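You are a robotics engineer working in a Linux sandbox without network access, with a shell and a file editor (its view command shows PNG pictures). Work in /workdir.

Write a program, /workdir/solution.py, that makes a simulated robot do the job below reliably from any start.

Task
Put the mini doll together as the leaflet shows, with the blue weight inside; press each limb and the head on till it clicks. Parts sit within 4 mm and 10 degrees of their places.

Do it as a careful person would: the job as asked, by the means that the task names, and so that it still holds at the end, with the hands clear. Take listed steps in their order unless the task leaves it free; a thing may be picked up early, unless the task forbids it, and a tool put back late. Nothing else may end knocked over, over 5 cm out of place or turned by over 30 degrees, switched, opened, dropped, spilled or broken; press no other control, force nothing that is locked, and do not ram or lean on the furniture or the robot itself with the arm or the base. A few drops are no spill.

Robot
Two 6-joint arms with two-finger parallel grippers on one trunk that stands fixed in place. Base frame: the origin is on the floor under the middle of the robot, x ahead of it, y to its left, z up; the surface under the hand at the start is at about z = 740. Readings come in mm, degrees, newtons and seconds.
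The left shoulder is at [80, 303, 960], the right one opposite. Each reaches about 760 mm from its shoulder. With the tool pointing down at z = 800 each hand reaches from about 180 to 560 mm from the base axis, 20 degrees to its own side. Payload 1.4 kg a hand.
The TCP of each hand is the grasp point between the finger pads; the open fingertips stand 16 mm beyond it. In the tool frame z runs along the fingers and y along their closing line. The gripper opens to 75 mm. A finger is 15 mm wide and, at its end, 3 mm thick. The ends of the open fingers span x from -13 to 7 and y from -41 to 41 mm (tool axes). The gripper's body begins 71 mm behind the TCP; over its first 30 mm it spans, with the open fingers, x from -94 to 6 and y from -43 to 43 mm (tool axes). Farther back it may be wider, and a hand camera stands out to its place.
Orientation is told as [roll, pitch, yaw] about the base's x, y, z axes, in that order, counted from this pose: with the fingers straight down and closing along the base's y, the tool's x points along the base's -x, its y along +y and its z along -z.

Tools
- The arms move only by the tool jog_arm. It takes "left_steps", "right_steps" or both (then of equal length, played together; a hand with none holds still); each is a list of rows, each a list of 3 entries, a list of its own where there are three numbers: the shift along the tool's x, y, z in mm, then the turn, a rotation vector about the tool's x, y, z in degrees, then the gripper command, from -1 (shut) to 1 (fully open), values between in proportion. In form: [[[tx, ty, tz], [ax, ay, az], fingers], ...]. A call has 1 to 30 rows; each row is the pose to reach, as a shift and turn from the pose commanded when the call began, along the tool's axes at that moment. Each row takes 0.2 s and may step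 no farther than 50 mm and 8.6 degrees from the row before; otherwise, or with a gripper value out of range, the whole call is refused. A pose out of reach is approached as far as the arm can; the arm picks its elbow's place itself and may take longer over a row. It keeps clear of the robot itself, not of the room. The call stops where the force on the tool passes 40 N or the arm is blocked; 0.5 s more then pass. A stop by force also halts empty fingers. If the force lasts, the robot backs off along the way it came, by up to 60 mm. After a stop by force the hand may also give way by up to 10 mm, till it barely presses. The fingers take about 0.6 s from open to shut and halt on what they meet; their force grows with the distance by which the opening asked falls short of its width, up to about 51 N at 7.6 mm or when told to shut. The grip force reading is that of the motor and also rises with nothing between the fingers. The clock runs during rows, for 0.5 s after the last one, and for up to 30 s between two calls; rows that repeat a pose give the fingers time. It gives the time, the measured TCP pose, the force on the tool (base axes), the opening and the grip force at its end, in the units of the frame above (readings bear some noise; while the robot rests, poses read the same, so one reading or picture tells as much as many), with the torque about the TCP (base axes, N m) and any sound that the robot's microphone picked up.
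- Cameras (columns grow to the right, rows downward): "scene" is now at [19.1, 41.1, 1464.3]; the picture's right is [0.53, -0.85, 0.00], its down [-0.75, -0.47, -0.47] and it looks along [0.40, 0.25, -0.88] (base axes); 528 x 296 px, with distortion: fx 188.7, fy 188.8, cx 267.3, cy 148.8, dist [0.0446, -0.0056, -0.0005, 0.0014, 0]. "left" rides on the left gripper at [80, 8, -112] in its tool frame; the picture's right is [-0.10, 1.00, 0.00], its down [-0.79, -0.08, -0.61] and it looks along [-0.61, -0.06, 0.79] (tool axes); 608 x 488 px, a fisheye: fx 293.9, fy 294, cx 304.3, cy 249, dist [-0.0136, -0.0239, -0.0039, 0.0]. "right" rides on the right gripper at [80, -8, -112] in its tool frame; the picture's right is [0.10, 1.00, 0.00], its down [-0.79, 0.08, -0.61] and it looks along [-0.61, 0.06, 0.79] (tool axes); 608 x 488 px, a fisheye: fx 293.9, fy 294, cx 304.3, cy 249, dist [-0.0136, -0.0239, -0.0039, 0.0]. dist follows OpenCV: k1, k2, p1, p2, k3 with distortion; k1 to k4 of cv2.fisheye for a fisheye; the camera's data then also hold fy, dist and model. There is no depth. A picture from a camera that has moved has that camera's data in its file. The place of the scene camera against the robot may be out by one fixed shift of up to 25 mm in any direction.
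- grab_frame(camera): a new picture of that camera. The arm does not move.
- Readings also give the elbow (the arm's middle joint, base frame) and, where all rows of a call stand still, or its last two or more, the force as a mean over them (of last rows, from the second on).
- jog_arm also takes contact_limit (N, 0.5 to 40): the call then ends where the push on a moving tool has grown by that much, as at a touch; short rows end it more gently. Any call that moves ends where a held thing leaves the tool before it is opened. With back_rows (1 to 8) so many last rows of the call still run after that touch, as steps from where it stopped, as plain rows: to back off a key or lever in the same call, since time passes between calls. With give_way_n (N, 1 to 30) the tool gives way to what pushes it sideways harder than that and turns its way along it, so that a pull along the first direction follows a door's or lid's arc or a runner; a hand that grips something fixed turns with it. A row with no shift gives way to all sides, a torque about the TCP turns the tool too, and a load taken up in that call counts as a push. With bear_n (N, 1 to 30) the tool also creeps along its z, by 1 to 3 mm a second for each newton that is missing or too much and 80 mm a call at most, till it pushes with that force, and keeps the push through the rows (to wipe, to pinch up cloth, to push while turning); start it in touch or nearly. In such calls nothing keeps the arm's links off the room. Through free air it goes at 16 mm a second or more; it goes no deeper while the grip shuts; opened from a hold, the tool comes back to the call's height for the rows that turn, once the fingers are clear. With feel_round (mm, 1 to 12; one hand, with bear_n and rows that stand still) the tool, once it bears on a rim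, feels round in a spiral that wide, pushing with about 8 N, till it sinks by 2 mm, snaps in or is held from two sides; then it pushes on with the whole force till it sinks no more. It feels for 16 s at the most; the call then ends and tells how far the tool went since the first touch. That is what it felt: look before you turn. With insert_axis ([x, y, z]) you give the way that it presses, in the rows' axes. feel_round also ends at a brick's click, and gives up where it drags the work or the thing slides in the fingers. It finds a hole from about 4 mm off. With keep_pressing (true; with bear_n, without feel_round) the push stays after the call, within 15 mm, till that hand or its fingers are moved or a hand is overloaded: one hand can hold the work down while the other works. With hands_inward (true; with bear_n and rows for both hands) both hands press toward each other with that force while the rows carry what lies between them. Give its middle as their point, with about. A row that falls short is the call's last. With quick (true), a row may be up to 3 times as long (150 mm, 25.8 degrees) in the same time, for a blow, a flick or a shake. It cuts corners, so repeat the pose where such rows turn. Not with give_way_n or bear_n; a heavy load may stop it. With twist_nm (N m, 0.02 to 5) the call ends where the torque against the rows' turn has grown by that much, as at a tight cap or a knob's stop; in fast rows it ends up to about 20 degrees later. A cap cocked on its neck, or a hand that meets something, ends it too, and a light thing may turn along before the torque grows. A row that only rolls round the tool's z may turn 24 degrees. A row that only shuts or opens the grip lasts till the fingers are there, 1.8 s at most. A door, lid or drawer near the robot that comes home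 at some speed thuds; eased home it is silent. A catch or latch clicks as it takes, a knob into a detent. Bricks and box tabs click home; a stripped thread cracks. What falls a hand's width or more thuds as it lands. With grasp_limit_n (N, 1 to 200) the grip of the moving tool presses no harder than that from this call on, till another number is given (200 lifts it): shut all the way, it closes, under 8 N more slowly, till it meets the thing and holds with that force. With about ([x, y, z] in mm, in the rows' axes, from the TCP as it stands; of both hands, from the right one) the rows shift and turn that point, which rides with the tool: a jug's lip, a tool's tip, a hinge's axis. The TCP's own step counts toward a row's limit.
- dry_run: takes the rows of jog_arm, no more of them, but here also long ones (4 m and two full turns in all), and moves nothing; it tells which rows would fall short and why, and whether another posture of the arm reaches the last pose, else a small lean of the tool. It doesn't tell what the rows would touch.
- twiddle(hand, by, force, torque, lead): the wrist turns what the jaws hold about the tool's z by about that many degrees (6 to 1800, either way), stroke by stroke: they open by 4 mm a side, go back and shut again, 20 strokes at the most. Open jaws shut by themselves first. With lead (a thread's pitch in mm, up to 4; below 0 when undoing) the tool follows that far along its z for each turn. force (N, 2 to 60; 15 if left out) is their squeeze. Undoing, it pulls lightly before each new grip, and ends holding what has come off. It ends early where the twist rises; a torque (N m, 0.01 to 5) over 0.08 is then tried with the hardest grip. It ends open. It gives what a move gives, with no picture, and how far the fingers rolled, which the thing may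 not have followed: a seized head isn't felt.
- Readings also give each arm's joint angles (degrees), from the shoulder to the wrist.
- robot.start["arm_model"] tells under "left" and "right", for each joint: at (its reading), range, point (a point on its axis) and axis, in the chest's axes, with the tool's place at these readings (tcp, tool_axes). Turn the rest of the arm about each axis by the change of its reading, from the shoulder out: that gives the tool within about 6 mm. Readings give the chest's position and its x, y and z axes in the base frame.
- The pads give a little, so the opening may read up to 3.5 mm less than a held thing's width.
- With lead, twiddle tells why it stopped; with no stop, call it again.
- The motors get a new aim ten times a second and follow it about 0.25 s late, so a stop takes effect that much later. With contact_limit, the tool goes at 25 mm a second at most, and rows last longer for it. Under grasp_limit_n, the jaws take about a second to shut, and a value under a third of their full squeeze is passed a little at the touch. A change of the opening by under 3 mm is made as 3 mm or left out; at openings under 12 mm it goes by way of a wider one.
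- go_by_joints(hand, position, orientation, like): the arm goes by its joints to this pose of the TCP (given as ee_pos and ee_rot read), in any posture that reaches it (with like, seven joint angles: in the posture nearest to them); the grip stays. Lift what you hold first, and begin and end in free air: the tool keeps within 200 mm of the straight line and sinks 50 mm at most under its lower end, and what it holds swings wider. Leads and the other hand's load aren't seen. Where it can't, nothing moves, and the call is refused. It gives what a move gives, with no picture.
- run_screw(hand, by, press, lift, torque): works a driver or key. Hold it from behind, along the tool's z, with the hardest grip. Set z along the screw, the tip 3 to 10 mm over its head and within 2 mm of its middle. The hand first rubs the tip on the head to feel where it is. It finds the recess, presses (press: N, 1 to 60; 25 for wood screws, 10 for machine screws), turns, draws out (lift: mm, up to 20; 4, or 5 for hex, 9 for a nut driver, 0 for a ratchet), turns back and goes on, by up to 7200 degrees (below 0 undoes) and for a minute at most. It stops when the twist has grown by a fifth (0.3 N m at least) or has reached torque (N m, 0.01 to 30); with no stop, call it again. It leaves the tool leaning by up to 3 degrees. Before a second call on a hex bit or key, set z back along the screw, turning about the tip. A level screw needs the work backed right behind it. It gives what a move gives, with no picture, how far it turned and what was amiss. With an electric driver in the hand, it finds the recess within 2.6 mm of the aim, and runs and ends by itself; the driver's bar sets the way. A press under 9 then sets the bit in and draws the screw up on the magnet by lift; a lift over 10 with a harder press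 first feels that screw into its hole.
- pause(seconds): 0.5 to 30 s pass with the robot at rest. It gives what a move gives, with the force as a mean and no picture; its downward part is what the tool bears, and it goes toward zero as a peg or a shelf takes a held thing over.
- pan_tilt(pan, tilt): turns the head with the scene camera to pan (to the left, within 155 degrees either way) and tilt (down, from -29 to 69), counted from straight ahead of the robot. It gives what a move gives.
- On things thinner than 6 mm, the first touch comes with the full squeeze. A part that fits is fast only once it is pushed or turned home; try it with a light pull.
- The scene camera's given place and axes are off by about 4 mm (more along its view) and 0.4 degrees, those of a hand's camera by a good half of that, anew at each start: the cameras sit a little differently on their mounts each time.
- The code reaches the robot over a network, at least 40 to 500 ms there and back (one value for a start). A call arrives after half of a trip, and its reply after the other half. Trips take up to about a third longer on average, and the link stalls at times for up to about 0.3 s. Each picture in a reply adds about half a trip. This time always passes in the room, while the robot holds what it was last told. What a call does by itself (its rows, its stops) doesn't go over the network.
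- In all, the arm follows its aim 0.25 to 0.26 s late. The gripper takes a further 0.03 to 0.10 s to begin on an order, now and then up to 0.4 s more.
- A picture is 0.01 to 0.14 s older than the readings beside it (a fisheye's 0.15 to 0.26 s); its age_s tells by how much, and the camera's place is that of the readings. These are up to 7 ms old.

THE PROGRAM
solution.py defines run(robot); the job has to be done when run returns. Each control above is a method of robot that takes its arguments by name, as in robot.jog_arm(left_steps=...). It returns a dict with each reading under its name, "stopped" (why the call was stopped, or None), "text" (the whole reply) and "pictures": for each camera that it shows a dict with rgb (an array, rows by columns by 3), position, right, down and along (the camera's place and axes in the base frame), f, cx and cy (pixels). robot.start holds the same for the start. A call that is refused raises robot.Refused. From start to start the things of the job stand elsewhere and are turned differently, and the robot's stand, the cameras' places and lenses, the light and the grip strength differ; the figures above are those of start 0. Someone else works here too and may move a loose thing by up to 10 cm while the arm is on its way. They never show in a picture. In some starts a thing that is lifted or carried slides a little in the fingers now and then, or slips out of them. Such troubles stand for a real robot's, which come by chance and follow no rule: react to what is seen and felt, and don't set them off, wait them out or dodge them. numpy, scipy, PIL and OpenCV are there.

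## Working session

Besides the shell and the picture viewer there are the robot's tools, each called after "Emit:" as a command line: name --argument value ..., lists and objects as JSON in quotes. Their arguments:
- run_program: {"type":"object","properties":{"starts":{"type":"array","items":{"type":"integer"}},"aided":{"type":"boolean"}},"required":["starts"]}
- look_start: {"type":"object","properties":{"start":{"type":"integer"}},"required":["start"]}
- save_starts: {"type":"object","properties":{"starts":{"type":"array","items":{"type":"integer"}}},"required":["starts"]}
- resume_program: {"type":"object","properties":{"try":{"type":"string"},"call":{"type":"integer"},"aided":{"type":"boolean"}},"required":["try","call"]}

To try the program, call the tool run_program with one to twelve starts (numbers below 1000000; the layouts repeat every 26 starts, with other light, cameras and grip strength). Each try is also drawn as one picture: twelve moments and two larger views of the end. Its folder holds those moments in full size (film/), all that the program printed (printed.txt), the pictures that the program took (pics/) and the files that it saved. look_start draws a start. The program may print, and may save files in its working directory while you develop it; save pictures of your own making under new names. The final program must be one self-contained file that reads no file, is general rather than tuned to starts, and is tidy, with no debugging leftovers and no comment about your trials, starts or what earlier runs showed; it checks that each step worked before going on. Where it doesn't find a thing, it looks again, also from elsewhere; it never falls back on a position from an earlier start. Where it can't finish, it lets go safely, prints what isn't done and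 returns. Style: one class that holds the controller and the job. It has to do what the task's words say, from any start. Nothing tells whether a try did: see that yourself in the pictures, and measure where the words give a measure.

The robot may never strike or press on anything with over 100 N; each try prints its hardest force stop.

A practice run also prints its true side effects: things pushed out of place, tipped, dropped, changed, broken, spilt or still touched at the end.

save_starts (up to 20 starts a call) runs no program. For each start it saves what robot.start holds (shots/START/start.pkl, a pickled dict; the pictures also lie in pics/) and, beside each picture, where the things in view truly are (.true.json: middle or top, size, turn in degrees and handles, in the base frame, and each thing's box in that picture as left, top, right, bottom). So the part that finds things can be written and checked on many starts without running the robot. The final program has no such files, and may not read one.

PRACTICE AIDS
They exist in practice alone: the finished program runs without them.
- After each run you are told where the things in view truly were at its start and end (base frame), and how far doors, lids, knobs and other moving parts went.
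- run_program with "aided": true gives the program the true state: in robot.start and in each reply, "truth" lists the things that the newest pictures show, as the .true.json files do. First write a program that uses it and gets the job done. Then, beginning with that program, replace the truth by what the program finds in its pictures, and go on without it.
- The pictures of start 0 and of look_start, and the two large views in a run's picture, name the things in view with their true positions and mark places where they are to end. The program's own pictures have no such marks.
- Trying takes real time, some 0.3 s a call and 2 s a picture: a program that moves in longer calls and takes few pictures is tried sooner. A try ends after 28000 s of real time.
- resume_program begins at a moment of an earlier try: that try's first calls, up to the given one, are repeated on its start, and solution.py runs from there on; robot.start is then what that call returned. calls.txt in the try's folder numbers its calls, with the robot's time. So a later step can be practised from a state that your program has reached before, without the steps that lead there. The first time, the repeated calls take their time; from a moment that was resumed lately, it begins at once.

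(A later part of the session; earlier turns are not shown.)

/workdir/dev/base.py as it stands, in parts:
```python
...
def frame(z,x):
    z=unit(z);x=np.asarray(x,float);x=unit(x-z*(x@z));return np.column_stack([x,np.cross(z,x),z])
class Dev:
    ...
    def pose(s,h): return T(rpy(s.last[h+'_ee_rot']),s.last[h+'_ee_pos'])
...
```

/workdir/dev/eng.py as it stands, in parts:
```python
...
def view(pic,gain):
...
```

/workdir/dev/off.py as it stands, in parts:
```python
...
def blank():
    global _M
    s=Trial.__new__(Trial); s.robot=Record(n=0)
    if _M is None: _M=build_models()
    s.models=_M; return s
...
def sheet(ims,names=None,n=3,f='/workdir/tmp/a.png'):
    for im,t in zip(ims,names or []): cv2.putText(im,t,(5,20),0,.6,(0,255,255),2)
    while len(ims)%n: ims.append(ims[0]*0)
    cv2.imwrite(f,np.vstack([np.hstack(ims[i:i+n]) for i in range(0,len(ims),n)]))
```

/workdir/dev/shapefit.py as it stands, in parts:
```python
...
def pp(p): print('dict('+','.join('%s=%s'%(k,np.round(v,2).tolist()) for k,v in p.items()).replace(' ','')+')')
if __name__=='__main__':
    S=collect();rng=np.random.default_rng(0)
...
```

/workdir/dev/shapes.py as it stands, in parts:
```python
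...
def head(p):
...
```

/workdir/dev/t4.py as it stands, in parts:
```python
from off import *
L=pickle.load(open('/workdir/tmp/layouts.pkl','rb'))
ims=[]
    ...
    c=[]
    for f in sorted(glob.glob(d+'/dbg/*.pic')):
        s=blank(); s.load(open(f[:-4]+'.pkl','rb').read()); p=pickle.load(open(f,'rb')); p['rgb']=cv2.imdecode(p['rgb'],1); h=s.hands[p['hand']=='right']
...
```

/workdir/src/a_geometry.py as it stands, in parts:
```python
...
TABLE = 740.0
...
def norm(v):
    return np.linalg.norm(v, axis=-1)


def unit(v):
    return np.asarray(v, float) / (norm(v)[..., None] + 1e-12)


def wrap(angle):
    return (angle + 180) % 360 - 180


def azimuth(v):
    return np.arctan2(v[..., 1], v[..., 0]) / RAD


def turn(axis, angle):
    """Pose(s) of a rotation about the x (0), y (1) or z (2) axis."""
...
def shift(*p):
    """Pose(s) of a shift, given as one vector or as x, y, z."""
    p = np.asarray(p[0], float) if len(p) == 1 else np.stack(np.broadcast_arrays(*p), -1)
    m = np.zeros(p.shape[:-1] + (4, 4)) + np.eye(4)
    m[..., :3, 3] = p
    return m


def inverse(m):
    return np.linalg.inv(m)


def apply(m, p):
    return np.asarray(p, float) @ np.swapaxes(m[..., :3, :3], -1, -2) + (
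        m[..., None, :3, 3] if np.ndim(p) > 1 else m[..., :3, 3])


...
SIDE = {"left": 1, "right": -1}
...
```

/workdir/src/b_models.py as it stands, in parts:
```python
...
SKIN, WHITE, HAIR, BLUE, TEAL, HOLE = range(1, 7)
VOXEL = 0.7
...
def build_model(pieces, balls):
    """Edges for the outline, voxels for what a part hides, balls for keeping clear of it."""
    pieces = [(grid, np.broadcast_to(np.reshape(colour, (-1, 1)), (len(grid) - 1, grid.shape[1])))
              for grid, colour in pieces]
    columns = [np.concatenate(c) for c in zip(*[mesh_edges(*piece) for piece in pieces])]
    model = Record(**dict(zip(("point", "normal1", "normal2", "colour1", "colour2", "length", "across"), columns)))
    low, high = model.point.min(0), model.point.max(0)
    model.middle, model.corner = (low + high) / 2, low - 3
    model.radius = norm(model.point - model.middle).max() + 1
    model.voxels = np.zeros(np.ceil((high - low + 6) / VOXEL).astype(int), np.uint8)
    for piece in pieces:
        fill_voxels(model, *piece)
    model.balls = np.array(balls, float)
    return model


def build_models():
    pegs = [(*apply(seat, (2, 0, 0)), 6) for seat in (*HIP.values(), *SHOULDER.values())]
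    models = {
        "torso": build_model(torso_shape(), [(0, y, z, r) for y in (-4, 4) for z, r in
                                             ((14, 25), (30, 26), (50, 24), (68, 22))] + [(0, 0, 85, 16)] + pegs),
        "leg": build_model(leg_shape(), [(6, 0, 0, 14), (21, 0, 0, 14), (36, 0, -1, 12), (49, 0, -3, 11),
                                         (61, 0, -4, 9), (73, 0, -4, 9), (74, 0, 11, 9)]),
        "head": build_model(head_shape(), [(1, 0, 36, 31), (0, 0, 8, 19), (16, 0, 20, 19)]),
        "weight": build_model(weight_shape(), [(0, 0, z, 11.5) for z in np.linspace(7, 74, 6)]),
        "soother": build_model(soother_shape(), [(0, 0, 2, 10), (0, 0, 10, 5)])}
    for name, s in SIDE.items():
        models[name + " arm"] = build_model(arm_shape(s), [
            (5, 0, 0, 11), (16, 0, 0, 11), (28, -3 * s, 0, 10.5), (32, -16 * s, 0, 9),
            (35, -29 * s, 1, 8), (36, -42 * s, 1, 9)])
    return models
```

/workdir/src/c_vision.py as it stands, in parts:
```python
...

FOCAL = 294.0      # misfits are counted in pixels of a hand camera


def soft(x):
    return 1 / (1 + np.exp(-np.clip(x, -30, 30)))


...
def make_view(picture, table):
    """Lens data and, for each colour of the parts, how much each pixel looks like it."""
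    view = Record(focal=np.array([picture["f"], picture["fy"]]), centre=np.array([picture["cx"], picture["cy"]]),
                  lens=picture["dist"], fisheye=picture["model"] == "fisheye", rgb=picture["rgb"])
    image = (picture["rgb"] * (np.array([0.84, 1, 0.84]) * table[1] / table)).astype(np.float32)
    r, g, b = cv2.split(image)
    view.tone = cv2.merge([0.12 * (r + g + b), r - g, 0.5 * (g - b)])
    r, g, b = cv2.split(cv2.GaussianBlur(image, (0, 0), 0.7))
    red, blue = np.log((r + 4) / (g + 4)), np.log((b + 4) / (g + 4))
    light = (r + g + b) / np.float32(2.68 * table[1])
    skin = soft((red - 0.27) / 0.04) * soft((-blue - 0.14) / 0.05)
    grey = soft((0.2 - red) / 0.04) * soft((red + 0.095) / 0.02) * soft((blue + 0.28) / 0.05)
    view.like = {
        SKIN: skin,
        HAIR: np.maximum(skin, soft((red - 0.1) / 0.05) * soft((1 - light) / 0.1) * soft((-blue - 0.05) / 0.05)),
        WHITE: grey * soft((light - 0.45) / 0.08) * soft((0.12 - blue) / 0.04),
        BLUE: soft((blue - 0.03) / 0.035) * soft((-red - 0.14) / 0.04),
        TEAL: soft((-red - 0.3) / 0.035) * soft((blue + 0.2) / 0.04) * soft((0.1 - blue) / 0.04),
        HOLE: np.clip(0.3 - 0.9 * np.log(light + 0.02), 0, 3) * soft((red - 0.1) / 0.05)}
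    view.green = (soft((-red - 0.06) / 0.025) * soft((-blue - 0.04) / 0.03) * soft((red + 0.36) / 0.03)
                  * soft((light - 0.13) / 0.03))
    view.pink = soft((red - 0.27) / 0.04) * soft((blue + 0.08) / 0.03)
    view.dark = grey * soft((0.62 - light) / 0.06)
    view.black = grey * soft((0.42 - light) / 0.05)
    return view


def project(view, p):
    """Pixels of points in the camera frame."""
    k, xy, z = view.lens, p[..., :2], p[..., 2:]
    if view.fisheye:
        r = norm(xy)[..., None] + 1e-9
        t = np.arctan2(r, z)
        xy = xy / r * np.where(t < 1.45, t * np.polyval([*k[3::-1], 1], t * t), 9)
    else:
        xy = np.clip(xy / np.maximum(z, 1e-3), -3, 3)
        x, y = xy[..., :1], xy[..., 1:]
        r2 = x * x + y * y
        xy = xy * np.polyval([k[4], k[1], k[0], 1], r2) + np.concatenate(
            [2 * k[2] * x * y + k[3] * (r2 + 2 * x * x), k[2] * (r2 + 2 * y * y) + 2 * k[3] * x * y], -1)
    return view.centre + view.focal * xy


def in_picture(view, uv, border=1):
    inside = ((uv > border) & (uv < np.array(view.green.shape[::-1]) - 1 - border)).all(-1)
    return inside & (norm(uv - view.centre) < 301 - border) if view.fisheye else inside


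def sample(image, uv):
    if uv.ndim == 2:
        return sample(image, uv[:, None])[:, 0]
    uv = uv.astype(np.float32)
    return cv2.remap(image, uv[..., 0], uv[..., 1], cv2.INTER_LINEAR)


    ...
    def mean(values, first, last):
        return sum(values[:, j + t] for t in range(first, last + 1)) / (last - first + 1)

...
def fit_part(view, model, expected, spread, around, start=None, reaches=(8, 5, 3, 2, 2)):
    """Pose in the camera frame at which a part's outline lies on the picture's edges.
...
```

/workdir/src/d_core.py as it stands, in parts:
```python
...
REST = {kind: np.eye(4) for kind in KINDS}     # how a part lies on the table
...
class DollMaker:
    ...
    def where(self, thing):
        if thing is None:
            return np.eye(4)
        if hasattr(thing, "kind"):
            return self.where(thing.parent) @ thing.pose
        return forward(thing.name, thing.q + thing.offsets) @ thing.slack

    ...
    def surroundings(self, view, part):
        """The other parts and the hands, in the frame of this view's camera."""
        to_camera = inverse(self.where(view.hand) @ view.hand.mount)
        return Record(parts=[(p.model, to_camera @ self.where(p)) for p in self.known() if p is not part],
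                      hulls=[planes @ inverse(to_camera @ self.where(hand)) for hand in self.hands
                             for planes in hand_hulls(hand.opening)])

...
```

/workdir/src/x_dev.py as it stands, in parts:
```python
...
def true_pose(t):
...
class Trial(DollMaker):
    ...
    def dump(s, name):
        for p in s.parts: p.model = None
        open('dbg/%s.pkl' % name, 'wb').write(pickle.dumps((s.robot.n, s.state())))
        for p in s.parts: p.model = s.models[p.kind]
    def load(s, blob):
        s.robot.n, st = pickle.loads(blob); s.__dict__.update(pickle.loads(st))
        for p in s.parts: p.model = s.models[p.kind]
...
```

View /workdir/tmp/a.png

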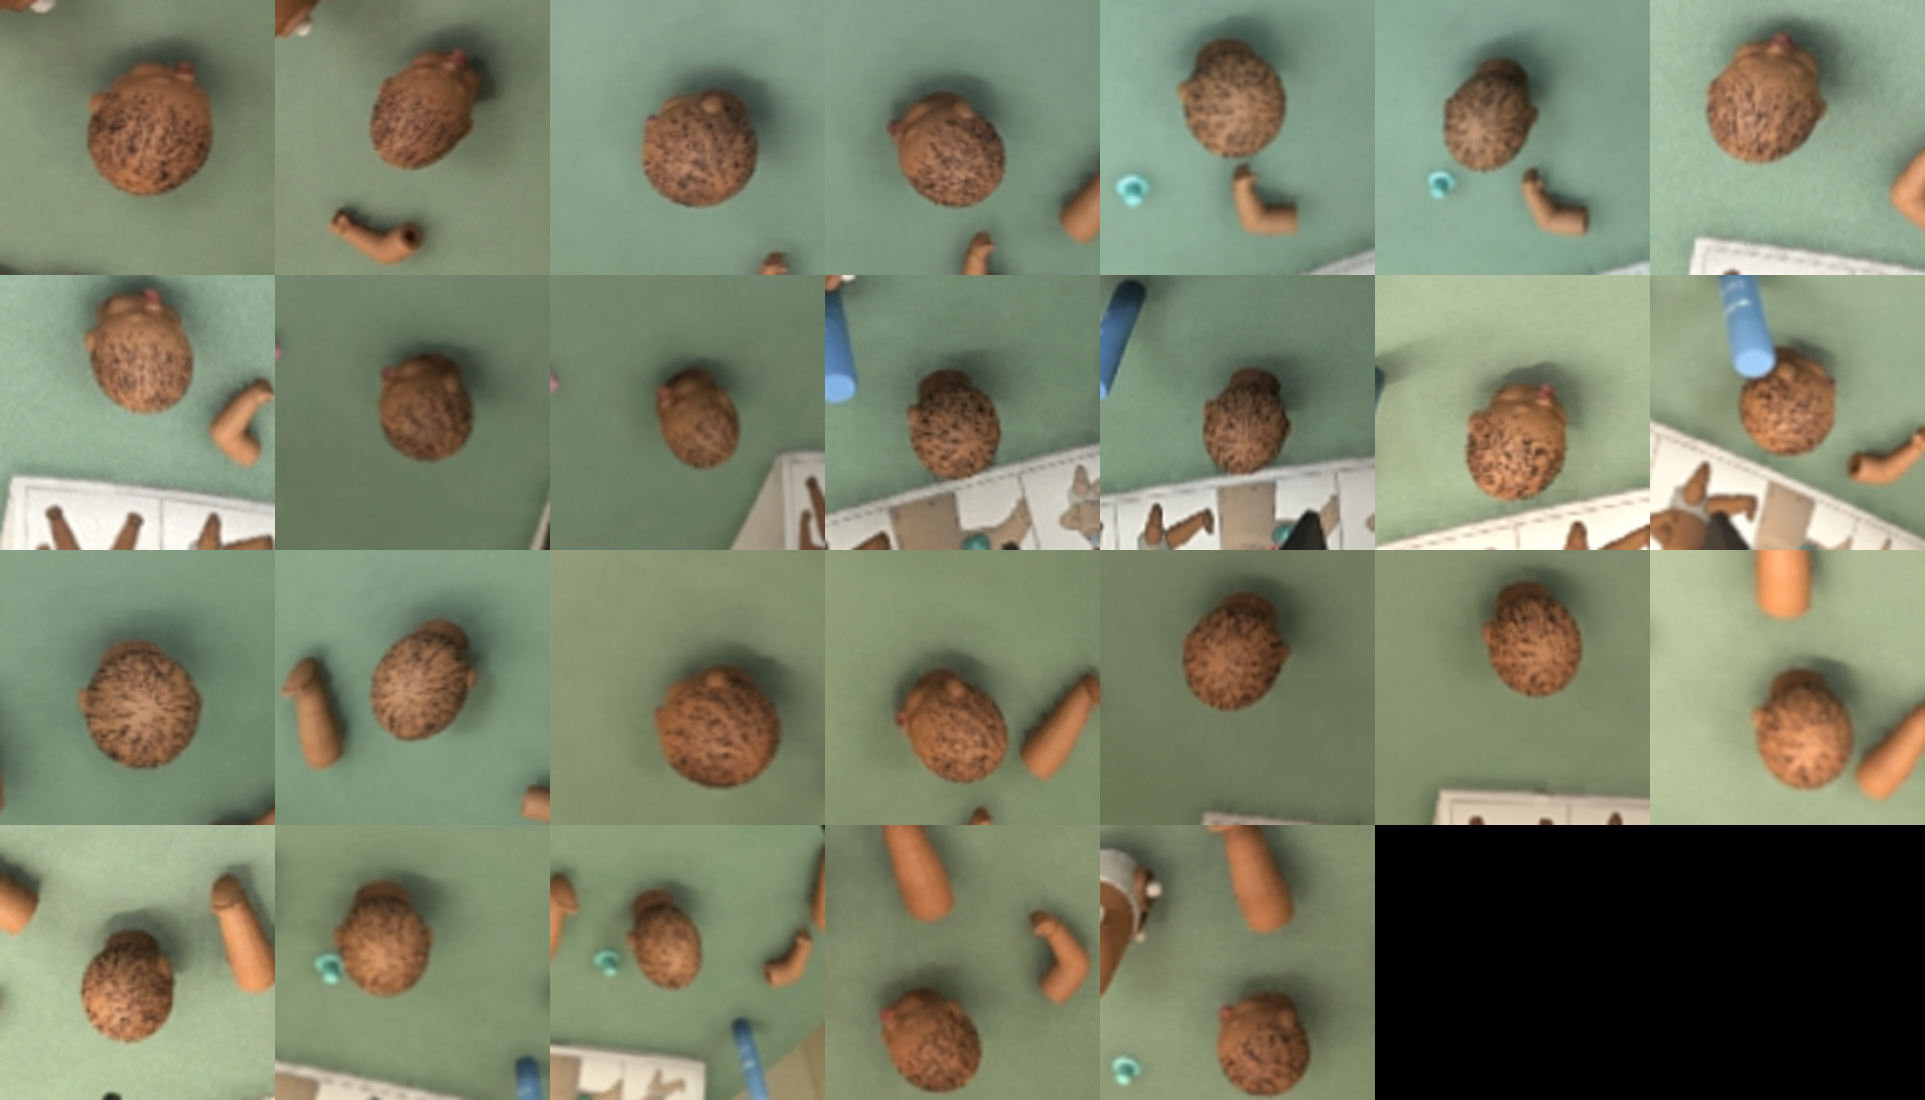

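```bash
cd /workdir; python3 - <<'E'
import re
p='src/c_vision.py'; s=open(p).read()
a=s.index('def project(view, p):'); b=s.index('def sample(')
s=s[:a]+'''def project(view, p):
    """Pixels of points in the camera frame."""
    r = norm(p[..., :2])[..., None] + 1e-9
    t = np.arctan2(r, p[..., 2:])
    return view.centre + view.focal * p[..., :2] / r * np.where(t < 1.45, t * np.polyval(view.lens, t * t), 9)


def rays_of(view, uv):
    """Unit rays in the camera frame through these pixels."""
    xy = (uv - view.centre) / view.focal
    t = r = norm(xy)[..., None] + 1e-9
    for _ in range(6):
        t = r / np.polyval(view.lens, t * t)
    return np.concatenate([xy / r * np.sin(t), np.cos(t)], -1)


def in_picture(view, uv, border=1):
    inside = ((uv > border) & (uv < np.array(view.green.shape[::-1]) - 1 - border)).all(-1)
    return inside & (norm(uv - view.centre) < 301 - border)


'''+s[b:]
s=s.replace('''lens=picture["dist"], fisheye=picture["model"] == "fisheye", rgb=picture["rgb"])''','''lens=[*picture["dist"][3::-1], 1], rgb=picture["rgb"])''')
s=s.replace('''    view.pink = soft((red - 0.27) / 0.04) * soft((blue + 0.08) / 0.03)
''','''    view.ground = np.maximum(view.green, soft((red - 0.2) / 0.04) * soft((blue + 0.08) / 0.03))
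''')
s+='''

def patches(view, colour):
    """Masks of the patches of a colour that the bare table mostly surrounds."""
    mask = view.like[colour] > 0.5
    if colour == SKIN:
        mask = cv2.morphologyEx((mask | (view.like[HAIR] > 0.6)).astype(np.uint8), cv2.MORPH_OPEN, np.ones((3, 3)))
    count, labels, stats, _ = cv2.connectedComponentsWithStats(mask.astype(np.uint8))
    for k in np.flatnonzero(stats[1:, 4] > (100 if colour == SKIN else 25)) + 1:
        patch = ndimage.binary_fill_holes(labels == k)
        near, far = (cv2.dilate(patch.astype(np.uint8), np.ones((n, n))) for n in (5, 13))
        if view.ground[far > near].mean() > 0.5:
            yield patch


def overlap(view, model, poses, pixels, centred):
    """How well a part at these poses covers the pixels, and the shift in the picture that centres it on them."""
    cell, centre = np.sqrt(len(pixels) / 220), pixels.mean(0)

    def cover(uv):
        index = np.clip((uv - centre) / cell + 28, 0, 55).astype(int)
        grid = np.zeros((len(uv), 56 * 56), bool)
        grid[np.arange(len(uv))[:, None], index[..., 0] * 56 + index[..., 1]] = True
        return grid

    cells = np.stack(np.divmod(np.arange(56 * 56), 56), 1) * cell
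    uv, patch = project(view, apply(poses, model.cloud)), cover(pixels[None])
    drawn = cover(uv)
    miss = cells[patch[0]].mean(0) - drawn @ cells / drawn.sum(1, keepdims=True)
    if centred:
        drawn = cover(uv + miss[:, None])
    return (drawn & patch).sum(1) / (drawn | patch).sum(1), miss


def guess_poses(view, camera, model, ways, pixels):
    """Poses in the camera frame at which a part lying in these ways covers the pixels, and how well."""
    middles = apply(ways, model.middle)

    def placed(uv):
        rays = rays_of(view, uv) @ camera[:3, :3].T
        reach = (TABLE + middles[:, 2:] - camera[2, 3]) / np.minimum(rays[:, 2:], -0.1)
        return inverse(camera) @ shift(camera[:3, 3] + reach * rays + [0, 0, 0] - middles) @ ways

    centre = np.tile(pixels.mean(0), (len(ways), 1))
    score, miss = overlap(view, model, placed(centre), pixels, True)
    return placed(centre + miss), score
'''
s=s.replace(' + [0, 0, 0] - middles',' - middles')
open(p,'w').write(s)
p='src/b_models.py'; s=open(p).read()
s=s.replace('''    model.balls = np.array(balls, float)
''','''    model.balls = np.array(balls, float)
    shell = (model.voxels > 0) & ~ndimage.binary_erosion(model.voxels > 0)
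    shell = np.random.default_rng(0).permutation(np.argwhere(shell & (model.voxels != WHITE)))
    model.cloud = model.corner + VOXEL * (shell[:2500] + 0.5)
    model.hull = model.point[ConvexHull(model.point).vertices]
    model.colour = {BLUE: BLUE, TEAL: TEAL}.get(model.colour1[0], SKIN)
''')
open(p,'w').write(s)
E
cat > dev/t5.py <<'E'
from off import *
import time
L=pickle.load(open('/workdir/tmp/layouts.pkl','rb'))
def survey(n):
    d='/workdir/runs/%s_start%d'%('025' if n<12 else '026' if n<24 else '027',n)
    for f in sorted(glob.glob(d+'/dbg/*.pic')):
        s=blank(); s.load(open(f[:-4]+'.pkl','rb').read()); p=pickle.load(open(f,'rb')); p['rgb']=cv2.imdecode(p['rgb'],1); h=s.hands[p['hand']=='right']
        v=make_view(p,h.table if h.table is not None else np.array([100,120,100.])); v.hand=h; v.name=f[-8:-4]; v.picture=p
        yield s,v
def truth(n): return [true_pose(t) for t in L[n] if 'shirt' not in t['name'] and 'leaf' not in t['name']]
if __name__=='__main__':
  for n in map(int,sys.argv[1:]):
    T=truth(n)
    for s,v in survey(n):
        cam=s.where(v.hand)@v.hand.mount; t0=time.time()
        for col in (SKIN,BLUE,TEAL):
            for m in patches(v,col):
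                px=np.argwhere(m)[:,::-1].astype(float); out=[]
                for k,M in s.models.items():
                    if M.colour!=col: continue
                    ways=turn(2,np.arange(0,360,10))@REST[k]
                    P,sc=guess_poses(v,cam,M,ways,px); i=sc.argmax(); out.append((sc[i],k,cam@P[i]))
                out.sort(key=lambda x:-x[0]); sc,k,P=out[0]
                d,tk,TP=min(((norm(apply(P,s.models[k].middle)-apply(TP,s.models[tk].middle)),tk,TP) for tk,TP in T),key=lambda x:x[0])
                print(n,v.name,len(px),'%.2f'%sc,k,'| 2nd %.2f'%(out[1][0] if len(out)>1 else 0),'| true',tk,'%.0f mm %.0f deg'%(d,wrap(azimuth(P[:3,0])-azimuth(TP[:3,0]))), '' if k==tk else 'WRONG')
        print('time',time.time()-t0)
E
cd dev; python3 t5.py 0 23
```

```text
0 0006 568 0.76 leg | 2nd 0.67 | true leg 22 mm -2 deg 
0 0006 591 0.74 head | 2nd 0.62 | true head 34 mm 3 deg 
0 0006 102 0.23 right arm | 2nd 0.20 | true left arm 26 mm -61 deg WRONG
0 0006 305 0.68 right arm | 2nd 0.60 | true right arm 30 mm 2 deg 
0 0006 690 0.95 weight | 2nd 0.00 | true weight 15 mm 80 deg 
time 0.2791156768798828
0 0008 953 0.86 leg | 2nd 0.63 | true leg 13 mm -2 deg 
0 0008 1603 0.90 head | 2nd 0.88 | true torso 19 mm 119 deg WRONG
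0 0008 438 0.64 right arm | 2nd 0.62 | true leg 25 mm -62 deg WRONG
0 0008 1181 0.87 head | 2nd 0.72 | true head 19 mm 163 deg 
0 0008 478 0.79 right arm | 2nd 0.62 | true right arm 15 mm 2 deg 
0 0008 224 0.50 right arm | 2nd 0.49 | true left arm 31 mm 89 deg WRONG
0 0008 587 0.90 weight | 2nd 0.00 | true weight 9 mm 70 deg 
0 0008 167 0.72 soother | 2nd 0.00 | true soother 18 mm -120 deg 
time 0.40962958335876465
0 0010 1078 0.95 leg | 2nd 0.62 | true leg 9 mm -2 deg 
0 0010 1919 0.94 head | 2nd 0.94 | true torso 16 mm -101 deg WRONG
0 0010 723 0.74 leg | 2nd 0.64 | true leg 15 mm -2 deg 
0 0010 507 0.86 right arm | 2nd 0.66 | true right arm 7 mm -8 deg 
0 0010 1454 0.92 head | 2nd 0.80 | true head 3 mm -177 deg 
0 0010 363 0.68 left arm | 2nd 0.57 | true left arm 11 mm -1 deg 
0 0010 103 0.35 right arm | 2nd 0.33 | true leg 942 mm -142 deg WRONG
0 0010 610 0.95 weight | 2nd 0.00 | true weight 17 mm -20 deg 
0 0010 232 0.93 soother | 2nd 0.00 | true soother 11 mm 110 deg 
time 0.49347782135009766
0 0012 1943 0.76 head | 2nd 0.66 | true torso 18 mm -51 deg WRONG
0 0012 242 0.22 left arm | 2nd 0.21 | true leg 31 mm 168 deg WRONG
0 0012 2018 0.90 head | 2nd 0.76 | true head 6 mm 3 deg 
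0 0012 901 0.76 leg | 2nd 0.66 | true leg 14 mm -2 deg 
0 0012 669 0.88 right arm | 2nd 0.63 | true right arm 10 mm 2 deg 
0 0012 459 0.70 left arm | 2nd 0.61 | true left arm 10 mm 9 deg 
time 0.425417423248291
0 0014 645 0.46 left arm | 2nd 0.44 | true leg 21 mm -122 deg WRONG
0 0014 724 0.86 right arm | 2nd 0.64 | true right arm 12 mm 2 deg 
0 0014 1445 0.87 head | 2nd 0.70 | true head 15 mm -167 deg 
0 0014 296 0.57 left arm | 2nd 0.55 | true leg 32 mm 58 deg WRONG
0 0014 287 0.57 left arm | 2nd 0.53 | true left arm 31 mm 9 deg 
time 0.3533799648284912
0 0017 1026 0.86 leg | 2nd 0.63 | true leg 19 mm 8 deg 
0 0017 1641 0.88 torso | 2nd 0.82 | true torso 30 mm 149 deg 
0 0017 629 0.91 leg | 2nd 0.64 | true leg 39 mm -2 deg 
0 0017 1242 0.97 head | 2nd 0.82 | true head 26 mm 3 deg 
0 0017 322 0.89 right arm | 2nd 0.68 | true right arm 45 mm -8 deg 
0 0017 336 0.89 weight | 2nd 0.00 | true weight 66 mm 130 deg 
0 0017 173 0.70 soother | 2nd 0.00 | true soother 29 mm 10 deg 
time 0.37435054779052734
0 0019 1043 0.85 leg | 2nd 0.62 | true leg 20 mm -2 deg 
0 0019 1676 0.87 torso | 2nd 0.84 | true torso 29 mm 159 deg 
0 0019 635 0.90 leg | 2nd 0.64 | true leg 39 mm -2 deg 
0 0019 1275 0.96 head | 2nd 0.81 | true head 27 mm 3 deg 
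0 0019 330 0.90 right arm | 2nd 0.68 | true right arm 43 mm 2 deg 
0 0019 182 0.29 left arm | 2nd 0.27 | true left arm 9 mm 149 deg 
0 0019 345 0.89 weight | 2nd 0.00 | true weight 64 mm -40 deg 
0 0019 183 0.79 soother | 2nd 0.00 | true soother 28 mm 120 deg 
time 0.41095972061157227
0 0021 1071 0.87 leg | 2nd 0.63 | true leg 19 mm -2 deg 
0 0021 1802 0.92 torso | 2nd 0.88 | true torso 29 mm 169 deg 
0 0021 665 0.90 leg | 2nd 0.65 | true leg 38 mm -2 deg 
0 0021 1303 0.96 head | 2nd 0.80 | true head 26 mm 3 deg 
0 0021 338 0.86 right arm | 2nd 0.67 | true right arm 42 mm 2 deg 
0 0021 243 0.46 left arm | 2nd 0.42 | true left arm 22 mm -21 deg 
0 0021 361 0.92 weight | 2nd 0.00 | true weight 66 mm 170 deg 
0 0021 191 0.81 soother | 2nd 0.00 | true soother 28 mm 30 deg 
time 0.4200136661529541
0 0023 1040 0.67 leg | 2nd 0.64 | true leg 10 mm -2 deg 
0 0023 343 0.57 left arm | 2nd 0.55 | true leg 23 mm 8 deg WRONG
0 0023 1520 0.95 head | 2nd 0.77 | true head 16 mm 3 deg 
0 0023 482 0.83 left arm | 2nd 0.65 | true left arm 15 mm -1 deg 
0 0023 346 0.88 right arm | 2nd 0.70 | true right arm 28 mm 2 deg 
time 0.36244726181030273
0 0025 814 0.87 leg | 2nd 0.65 | true leg 12 mm 8 deg 
0 0025 560 0.72 head | 2nd 0.64 | true head 15 mm 113 deg 
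0 0025 280 0.75 left arm | 2nd 0.66 | true left arm 20 mm -1 deg 
0 0025 355 0.61 head | 2nd 0.60 | true leg 976 mm 38 deg WRONG
0 0025 1069 0.16 weight | 2nd 0.00 | true leg 694 mm -52 deg WRONG
time 0.2994222640991211
23 0007 582 0.62 leg | 2nd 0.54 | true leg 45 mm 2 deg 
23 0007 616 0.56 leg | 2nd 0.52 | true leg 37 mm 1 deg 
23 0007 348 0.56 left arm | 2nd 0.48 | true left arm 47 mm -4 deg 
23 0007 768 0.87 right arm | 2nd 0.64 | true right arm 25 mm -1 deg 
23 0007 465 0.67 right arm | 2nd 0.66 | true head 56 mm -58 deg WRONG
23 0007 388 0.85 weight | 2nd 0.00 | true weight 23 mm -40 deg 
23 0007 85 0.32 soother | 2nd 0.00 | true soother 55 mm 120 deg 
time 0.3764159679412842
23 0009 1089 0.89 leg | 2nd 0.62 | true leg 16 mm -9 deg 
23 0009 692 0.87 right arm | 2nd 0.66 | true right arm 24 mm -11 deg 
23 0009 1043 0.86 leg | 2nd 0.62 | true leg 15 mm -8 deg 
23 0009 519 0.71 left arm | 2nd 0.56 | true left arm 7 mm -4 deg 
23 0009 821 0.77 head | 2nd 0.68 | true torso 26 mm -103 deg WRONG
23 0009 610 0.71 leg | 2nd 0.71 | true head 22 mm -168 deg WRONG
23 0009 102 0.40 left arm | 2nd 0.37 | true torso 739 mm -73 deg WRONG
23 0009 215 0.36 weight | 2nd 0.00 | true weight 51 mm -90 deg 
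23 0009 356 0.12 weight | 2nd 0.00 | true torso 440 mm 137 deg WRONG
23 0009 144 0.55 soother | 2nd 0.00 | true soother 24 mm -50 deg 
time 0.52437424659729
23 0011 455 0.87 right arm | 2nd 0.64 | true right arm 44 mm -1 deg 
23 0011 842 0.88 leg | 2nd 0.65 | true leg 31 mm -9 deg 
23 0011 920 0.85 leg | 2nd 0.63 | true leg 21 mm -8 deg 
23 0011 412 0.69 left arm | 2nd 0.55 | true left arm 23 mm -4 deg 
23 0011 1131 0.85 head | 2nd 0.82 | true torso 20 mm -93 deg WRONG
23 0011 797 0.72 head | 2nd 0.61 | true head 13 mm 42 deg 
23 0011 162 0.52 leg | 2nd 0.48 | true torso 835 mm -73 deg WRONG
23 0011 68 0.11 weight | 2nd 0.00 | true torso 586 mm 17 deg WRONG
23 0011 164 0.60 soother | 2nd 0.00 | true soother 10 mm -70 deg 
time 0.5037469863891602
23 0013 565 0.81 left arm | 2nd 0.58 | true left arm 33 mm -4 deg 
23 0013 1488 0.84 head | 2nd 0.81 | true torso 21 mm -103 deg WRONG
23 0013 1278 0.88 head | 2nd 0.72 | true head 16 mm 42 deg 
23 0013 161 0.54 left arm | 2nd 0.54 | true torso 769 mm -73 deg WRONG
23 0013 177 0.25 weight | 2nd 0.00 | true torso 466 mm 147 deg WRONG
23 0013 108 0.22 soother | 2nd 0.00 | true soother 23 mm 130 deg 
time 0.31238460540771484
23 0015 798 0.80 left arm | 2nd 0.58 | true left arm 23 mm -4 deg 
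23 0015 900 0.79 head | 2nd 0.67 | true torso 29 mm -103 deg WRONG
23 0015 1099 0.77 head | 2nd 0.62 | true head 34 mm -28 deg 
23 0015 124 0.46 right arm | 2nd 0.45 | true torso 638 mm -13 deg WRONG
23 0015 139 0.48 soother | 2nd 0.00 | true soother 35 mm -10 deg 
time 0.34299516677856445
23 0018 627 0.18 weight | 2nd 0.00 | true torso 587 mm 27 deg WRONG
time 0.06537628173828125
23 0020 191 0.62 right arm | 2nd 0.60 | true leg 36 mm -68 deg WRONG
23 0020 125 0.36 right arm | 2nd 0.35 | true left arm 34 mm 76 deg WRONG
23 0020 1041 0.93 head | 2nd 0.83 | true torso 25 mm 47 deg WRONG
23 0020 532 0.79 head | 2nd 0.64 | true head 31 mm 102 deg 
23 0020 74 0.30 soother | 2nd 0.00 | true soother 24 mm -100 deg 
time 0.251178503036499
23 0022 288 0.76 leg | 2nd 0.70 | true leg 19 mm 1 deg 
23 0022 346 0.81 leg | 2nd 0.67 | true leg 15 mm 2 deg 
23 0022 139 0.43 right arm | 2nd 0.38 | true right arm 27 mm -11 deg 
23 0022 214 0.70 left arm | 2nd 0.67 | true left arm 18 mm 6 deg 
23 0022 808 0.87 head | 2nd 0.70 | true head 13 mm -98 deg 
23 0022 738 0.63 torso | 2nd 0.45 | true torso 944 mm -83 deg 
23 0022 125 0.52 soother | 2nd 0.00 | true soother 10 mm 110 deg 
time 0.38457155227661133
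23 0024 1930 0.93 torso | 2nd 0.88 | true torso 19 mm 167 deg 
23 0024 190 0.64 left arm | 2nd 0.60 | true left arm 24 mm 6 deg 
23 0024 875 0.92 head | 2nd 0.72 | true head 17 mm -98 deg 
23 0024 808 0.64 torso | 2nd 0.47 | true torso 929 mm -103 deg 
23 0024 110 0.46 soother | 2nd 0.00 | true soother 17 mm -80 deg 
time 0.2693648338317871
23 0026 1460 0.59 torso | 2nd 0.45 | true torso 59 mm 7 deg 
time 0.07377862930297852
```

```bash
cd /workdir; python3 - <<'E'
p='src/c_vision.py'; s=open(p).read()
a=s.index('def patches(view, colour):')
s=s[:a]+'''def patches(view, colour):
    """The patches of a colour that the bare table mostly surrounds, each sampled on a grid about its centre."""
    mask = view.like[HAIR if colour == SKIN else colour] > 0.5
    count, labels, stats, _ = cv2.connectedComponentsWithStats(mask.astype(np.uint8), connectivity=4)
    for k in np.flatnonzero(stats[1:, 4] > (200 if colour == SKIN else 50)) + 1:
        area = ndimage.binary_fill_holes(labels == k).astype(np.uint8)
        away, size = cv2.distanceTransform(1 - area, cv2.DIST_L2, 3), np.sqrt(area.sum())
        if view.ground[(away > 2) & (away < 6)].mean() > 0.45:
            patch = Record(area=area, cell=size / 16, centre=np.argwhere(area).mean(0)[::-1])
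            uv = patch.centre + patch.cell * (CELLS + 0.5 - GRID / 2)
            own, white = np.maximum(area, view.like[colour] * (away < 2)), view.like[WHITE] * (away < 0.6 * size)
            patch.own, patch.white, patch.rough = (sample(cv2.GaussianBlur(x, (0, 0), 0.4 * patch.cell), uv)
                                                   for x in (own, white, view.rough))
            yield patch


def likeness(view, model, poses, patch):
    """How well the part at these poses looks like the patch, and how far in pixels it is off centre."""
    points = apply(poses, model.cloud)
    order = np.argsort(-norm(points), 1)
    index = np.clip((project(view, points) - patch.centre) / patch.cell + GRID / 2, 0, GRID - 1).astype(int)
    drawn, rows = np.zeros((len(poses), GRID * GRID), np.uint8), np.arange(len(poses))[:, None]
    drawn[rows, (index[..., 0] * GRID + index[..., 1])[rows, order]] = model.cloud_colour[order]
    white, hair = drawn == WHITE, drawn == HAIR
    own = (drawn > 0) & ~white
    both, either = own @ patch.own, own.sum(1) + patch.own.sum()
    if white.any():
        both, either = both + 2 * white @ patch.white, either + 2 * (white.sum(1) + patch.white.sum())
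    score = 2 * both / either
    inner = patch.own > 0.97
    if inner.sum() > 20:
        rough = patch.rough[inner]
        score += 0.1 * (hair[:, inner] - 0.5) @ (rough - 0.5) / inner.sum() * 4
    return score, patch.cell * (patch.own @ CELLS / patch.own.sum() - own @ CELLS / (own.sum(1)[:, None] + 1e-9))


def guess_poses(view, camera, model, ways, patch):
    """Poses in the camera frame at which a part that lies on the table in these ways covers the patch."""
    middles, uv = apply(ways, model.middle), np.tile(patch.centre, (len(ways), 1))
    for _ in range(2):
        rays = rays_of(view, uv) @ camera[:3, :3].T
        reach = (TABLE + middles[:, 2:] - camera[2, 3]) / np.minimum(rays[:, 2:], -0.1)
        poses = inverse(camera) @ shift(camera[:3, 3] + reach * rays - middles) @ ways
        score, miss = likeness(view, model, poses, patch)
        uv = uv + miss
    return poses, score
'''
s=s.replace('''FOCAL = 294.0      # misfits are counted in pixels of a hand camera
''','''FOCAL = 294.0      # misfits are counted in pixels of a hand camera
GRID = 56          # a patch is compared with a part on so many cells squared
CELLS = np.stack(np.divmod(np.arange(GRID * GRID), GRID), 1)
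''')
s=s.replace('''    view.dark = grey''','''    shade = np.log(image[..., 0] + 10)
    speckle = np.abs(cv2.GaussianBlur(shade, (0, 0), 0.5) - cv2.medianBlur(shade, 5))
    view.rough = soft((cv2.GaussianBlur(speckle, (0, 0), 1.5) - 0.025) / 0.006)
    view.dark = grey''')
open(p,'w').write(s)
p='src/b_models.py'; s=open(p).read()
s=s.replace('''    shell = (model.voxels > 0) & ~ndimage.binary_erosion(model.voxels > 0)
    shell = np.random.default_rng(0).permutation(np.argwhere(shell & (model.voxels != WHITE)))
    model.cloud = model.corner + VOXEL * (shell[:2500] + 0.5)
''','''    core = ndimage.binary_erosion(model.voxels > 0)
    shell = np.random.default_rng(0).permutation(np.argwhere(core & ~ndimage.binary_erosion(core)))[:4000]
    model.cloud, model.cloud_colour = model.corner + VOXEL * (shell + 0.5), model.voxels[tuple(shell.T)]
''')
s=s.replace('''    for name, s in SIDE.items():
        models[name + " arm"]''','''    head = models["head"]
    head.cloud_colour[head.cloud @ [-0.62, 0, 0.78] < 24] = SKIN
    for name, s in SIDE.items():
        models[name + " arm"]''')
open(p,'w').write(s)
E
cat > dev/t6.py <<'E'
from t5 import *
ims=[]
for n in (0,4,9,13,17,22):
    for s,v in survey(n):
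        if v.name in('0012','0021'):
            ims+= [v.rgb[:260,60:560,::-1].copy(), np.dstack([v.like[WHITE],v.like[HAIR],v.rough*v.like[HAIR]])[:260,60:560].__mul__(255).astype(np.uint8)]
sheet(ims,n=4)
E
cd dev; python3 t6.py
```

```text
(no output)
```

View /workdir/tmp/a.png

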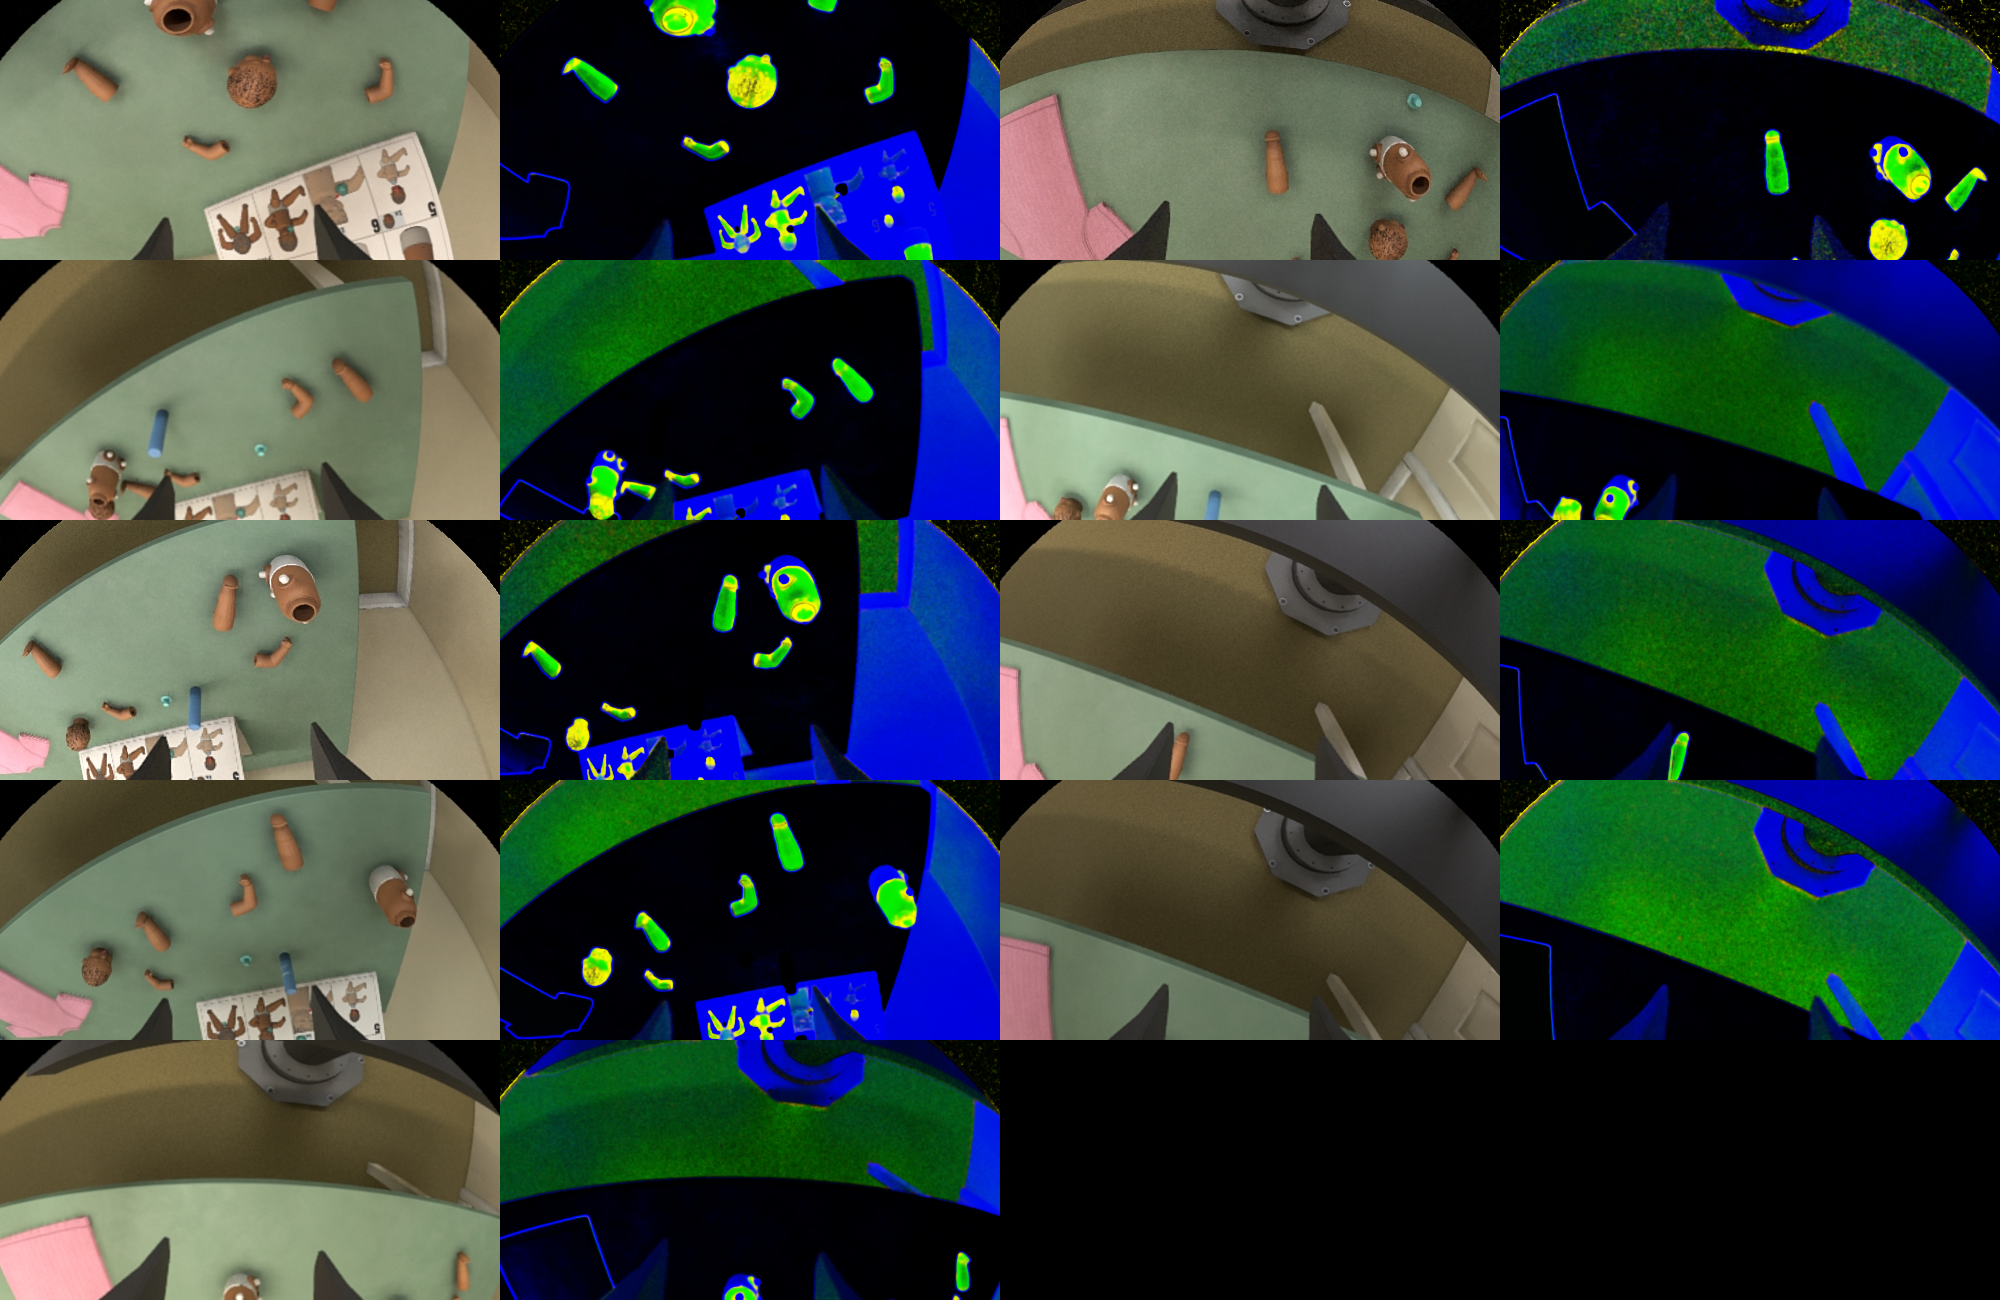

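```bash
cd /workdir; python3 - <<'E'
p='src/c_vision.py'; s=open(p).read()
s=s.replace('''    shade = np.log(image[..., 0] + 10)
    speckle = np.abs(cv2.GaussianBlur(shade, (0, 0), 0.5) - cv2.medianBlur(shade, 5))
    view.rough = soft((cv2.GaussianBlur(speckle, (0, 0), 1.5) - 0.025) / 0.006)
''','''    shade = np.log(image[..., 0] + 10)
    view.rough = np.minimum(np.abs(shade - cv2.medianBlur(shade, 3)), 0.08)
''')
s=s.replace('''    count, labels, stats, _ = cv2.connectedComponentsWithStats(mask.astype(np.uint8), connectivity=4)
''','''    _, labels, stats, _ = cv2.connectedComponentsWithStats(mask.astype(np.uint8), connectivity=4)
    whites = cv2.morphologyEx(view.like[WHITE], cv2.MORPH_OPEN, np.ones((3, 3)))
''')
s=s.replace("view.like[WHITE] * (away < 0.6 * size)","whites * (away < 0.6 * size)")
s=s.replace('''        rough = patch.rough[inner]
        score += 0.1 * (hair[:, inner] - 0.5) @ (rough - 0.5) / inner.sum() * 4
''','''        rough, hair = patch.rough[inner], hair[:, inner]
        score += 0.03 * unit(hair - hair.mean(1, keepdims=True)) @ unit(rough - rough.mean())
''')
s=s.replace('''def likeness(''','''def identify(view, camera, model, ways, patch, around, tries):
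    """The best fit of a part to the patch, if it lies in one of these ways."""
    poses, scores = guess_poses(view, camera, model, ways, patch)
    best = Record(merit=0.0)
    for _ in range(tries):
        k = scores.argmax()
        if scores[k] < 0.72:
            break
        middle, up = apply(poses[k], model.middle), camera[2, :3]
        spread = np.diag([3.0] * 3 + [4.0] * 3) ** 2
        spread[:3, :3] += 0.06 ** 2 * np.outer(middle, middle)
        spread[3:, 3:] += 10 ** 2 * np.outer(up, up)
        fit = fit_part(view, model, poses[k], spread, around, reaches=(6, 4, 3, 2))
        fit.likeness = likeness(view, model, fit.pose[None], patch)[0][0]
        fit.merit = fit.likeness + 0.4 * (fit.match - 1) - 0.004 * fit.oddness
        best = fit if fit.merit > best.merit else best
        scores[(poses[:, :3, :3] * poses[k, :3, :3]).sum((1, 2)) > 2.7] = 0
    return best


def likeness(''')
a=s.index('def identify('); b=s.index('def likeness(')
s=s[:a]+s[b:]+'\n\n'+s[a:b].rstrip()+'\n'
open(p,'w').write(s)
E
cat > dev/t7.py <<'E'
from t5 import *
def one(n):
    T=truth(n); rows=[]
    for s,v in survey(n):
        cam=s.where(v.hand)@v.hand.mount; around=s.surroundings(v,None)
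        for col in (SKIN,BLUE,TEAL):
            for m in patches(v,col):
                out=[]
                for k,M in s.models.items():
                    if M.colour!=col: continue
                    ways=turn(2,np.arange(0,360,10 if col==SKIN else 360))@REST[k]
                    f=identify(v,cam,M,ways,m,around,4 if k in('head','torso') else 1); out.append((f.merit,k,f))
                out.sort(key=lambda x:-x[0]); sc,k,f=out[0]
                if sc==0: continue
                P=cam@f.pose
                d,tk,TP=min(((norm(apply(P,s.models[k].middle)-apply(TP,s.models[tk].middle)),tk,TP) for tk,TP in T),key=lambda x:x[0])
                rows.append((n,v.name,k,tk,sc,out[1][0] if len(out)>1 else 0,f.likeness,f.match,f.oddness,norm(apply(f.pose,s.models[k].middle)),d,wrap(azimuth(P[:3,0])-azimuth(TP[:3,0]))*(col==SKIN)))
    return rows
if __name__=='__main__':
    from multiprocessing import Pool
    rows=sum(Pool(2).map(one,range(26)),[]); pickle.dump(rows,open('/workdir/tmp/det.pkl','wb'))
E
cat > dev/t8.py <<'E'
import pickle,numpy as np
rows=pickle.load(open('/workdir/tmp/det.pkl','rb'))
ok=lambda r:r[2]==r[3] and abs(r[-1])<20 and r[-2]<110
for k in sorted({r[2] for r in rows}):
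    g=[r[4] for r in rows if r[2]==k and ok(r)]; b=[r[4] for r in rows if r[2]==k and not ok(r)]
    best=[max([r[4] for r in rows if r[0]==n and r[2]==k and ok(r)]+[0]) for n in range(26)]
    print(k,len(g),np.percentile(g,[5,25,50,75]).round(2),'bad',len(b),np.sort(b)[::-1][:8].round(2),'best per layout',np.sort(best)[:4].round(2))
for r in sorted([r for r in rows if not ok(r)],key=lambda r:-r[4])[:25]: print(*[round(x,2) if isinstance(x,float) else x for x in r])
E
cd dev; time OMP_NUM_THREADS=1 OPENBLAS_NUM_THREADS=1 python3 t7.py; python3 t8.py
```

```text
head 156 [0.72 0.83 0.88 0.91] bad 194 [0.93 0.88 0.87 0.87 0.86 0.86 0.85 0.83] best per layout [0.83 0.84 0.85 0.87]
left arm 146 [0.71 0.79 0.85 0.88] bad 9 [0.86 0.8  0.62 0.58 0.5  0.48 0.48 0.45] best per layout [0.79 0.85 0.86 0.86]
leg 353 [0.69 0.84 0.88 0.91] bad 11 [0.78 0.74 0.69 0.64 0.55 0.53 0.49 0.46] best per layout [0.91 0.91 0.92 0.92]
right arm 147 [0.76 0.83 0.87 0.9 ] bad 17 [0.7  0.67 0.66 0.66 0.65 0.62 0.61 0.59] best per layout [0.83 0.84 0.86 0.87]
soother 142 [0.45 0.77 0.82 0.85] bad 19 [0.84 0.84 0.84 0.83 0.83 0.83 0.82 0.82] best per layout [0.   0.   0.   0.77]
weight 173 [0.83 0.89 0.9  0.91] bad 3 [0.86 0.8  0.43] best per layout [0.46 0.87 0.9  0.9 ]
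7 0010 head head 0.93 0.0 0.93 1.0 0.14 699.37 27.59 -37.02
4 0022 head head 0.88 0.0 0.94 0.85 0.96 494.45 22.14 24.13
13 0017 head head 0.87 0.0 0.93 0.85 0.89 679.16 19.91 30.27
7 0008 head head 0.87 0.0 0.92 0.87 0.16 737.29 30.18 -43.78
24 0006 head right arm 0.86 0.0 0.93 0.84 0.83 629.83 28.57 87.47
24 0010 left arm leg 0.86 0.46 0.88 0.98 2.3 488.54 43.22 75.37
18 0019 weight right arm 0.86 0 0.91 0.88 1.28 761.91 57.84 -0.0
4 0024 head head 0.86 0.0 0.94 0.79 0.98 464.37 26.08 -20.6
1 0025 head head 0.85 0.0 0.93 0.81 0.07 542.51 16.66 -22.99
7 0010 soother left arm 0.84 0 0.85 0.97 0.09 603.61 110.34 0.0
7 0021 soother leg 0.84 0 0.86 0.96 0.07 528.45 105.25 -0.0
7 0012 soother left arm 0.84 0 0.85 0.96 0.02 559.31 96.53 0.0
13 0010 soother left arm 0.83 0 0.84 1.0 0.02 595.93 83.08 0.0
13 0012 head head 0.83 0.0 0.9 0.84 0.17 660.51 6.71 52.01
19 0017 head head 0.83 0.0 0.93 0.77 1.38 624.19 28.78 -30.89
13 0012 soother weight 0.83 0 0.85 0.95 0.01 562.11 78.38 0.0
0 0025 head head 0.83 0.35 0.86 0.95 1.02 572.53 30.78 -39.67
10 0010 head head 0.83 0.47 0.86 0.93 1.94 509.77 2.78 62.89
9 0014 soother right arm 0.83 0 0.84 0.96 0.09 570.29 126.52 -0.0
6 0010 head torso 0.82 0.6 0.93 0.74 0.36 343.67 20.32 -109.03
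23 0020 head torso 0.82 0.0 0.93 0.75 1.13 499.68 10.04 42.47
8 0014 head head 0.82 0.0 0.91 0.78 0.36 671.12 26.41 35.45
7 0023 soother left arm 0.82 0 0.85 0.94 0.04 489.64 97.77 0.0
0 0010 head torso 0.82 0.71 0.92 0.75 1.1 341.98 10.75 49.0
7 0014 soother left arm 0.82 0 0.83 0.97 0.09 618.78 104.98 0.0
real	2m36.028s
user	4m43.336s
sys	0m0.325s
```

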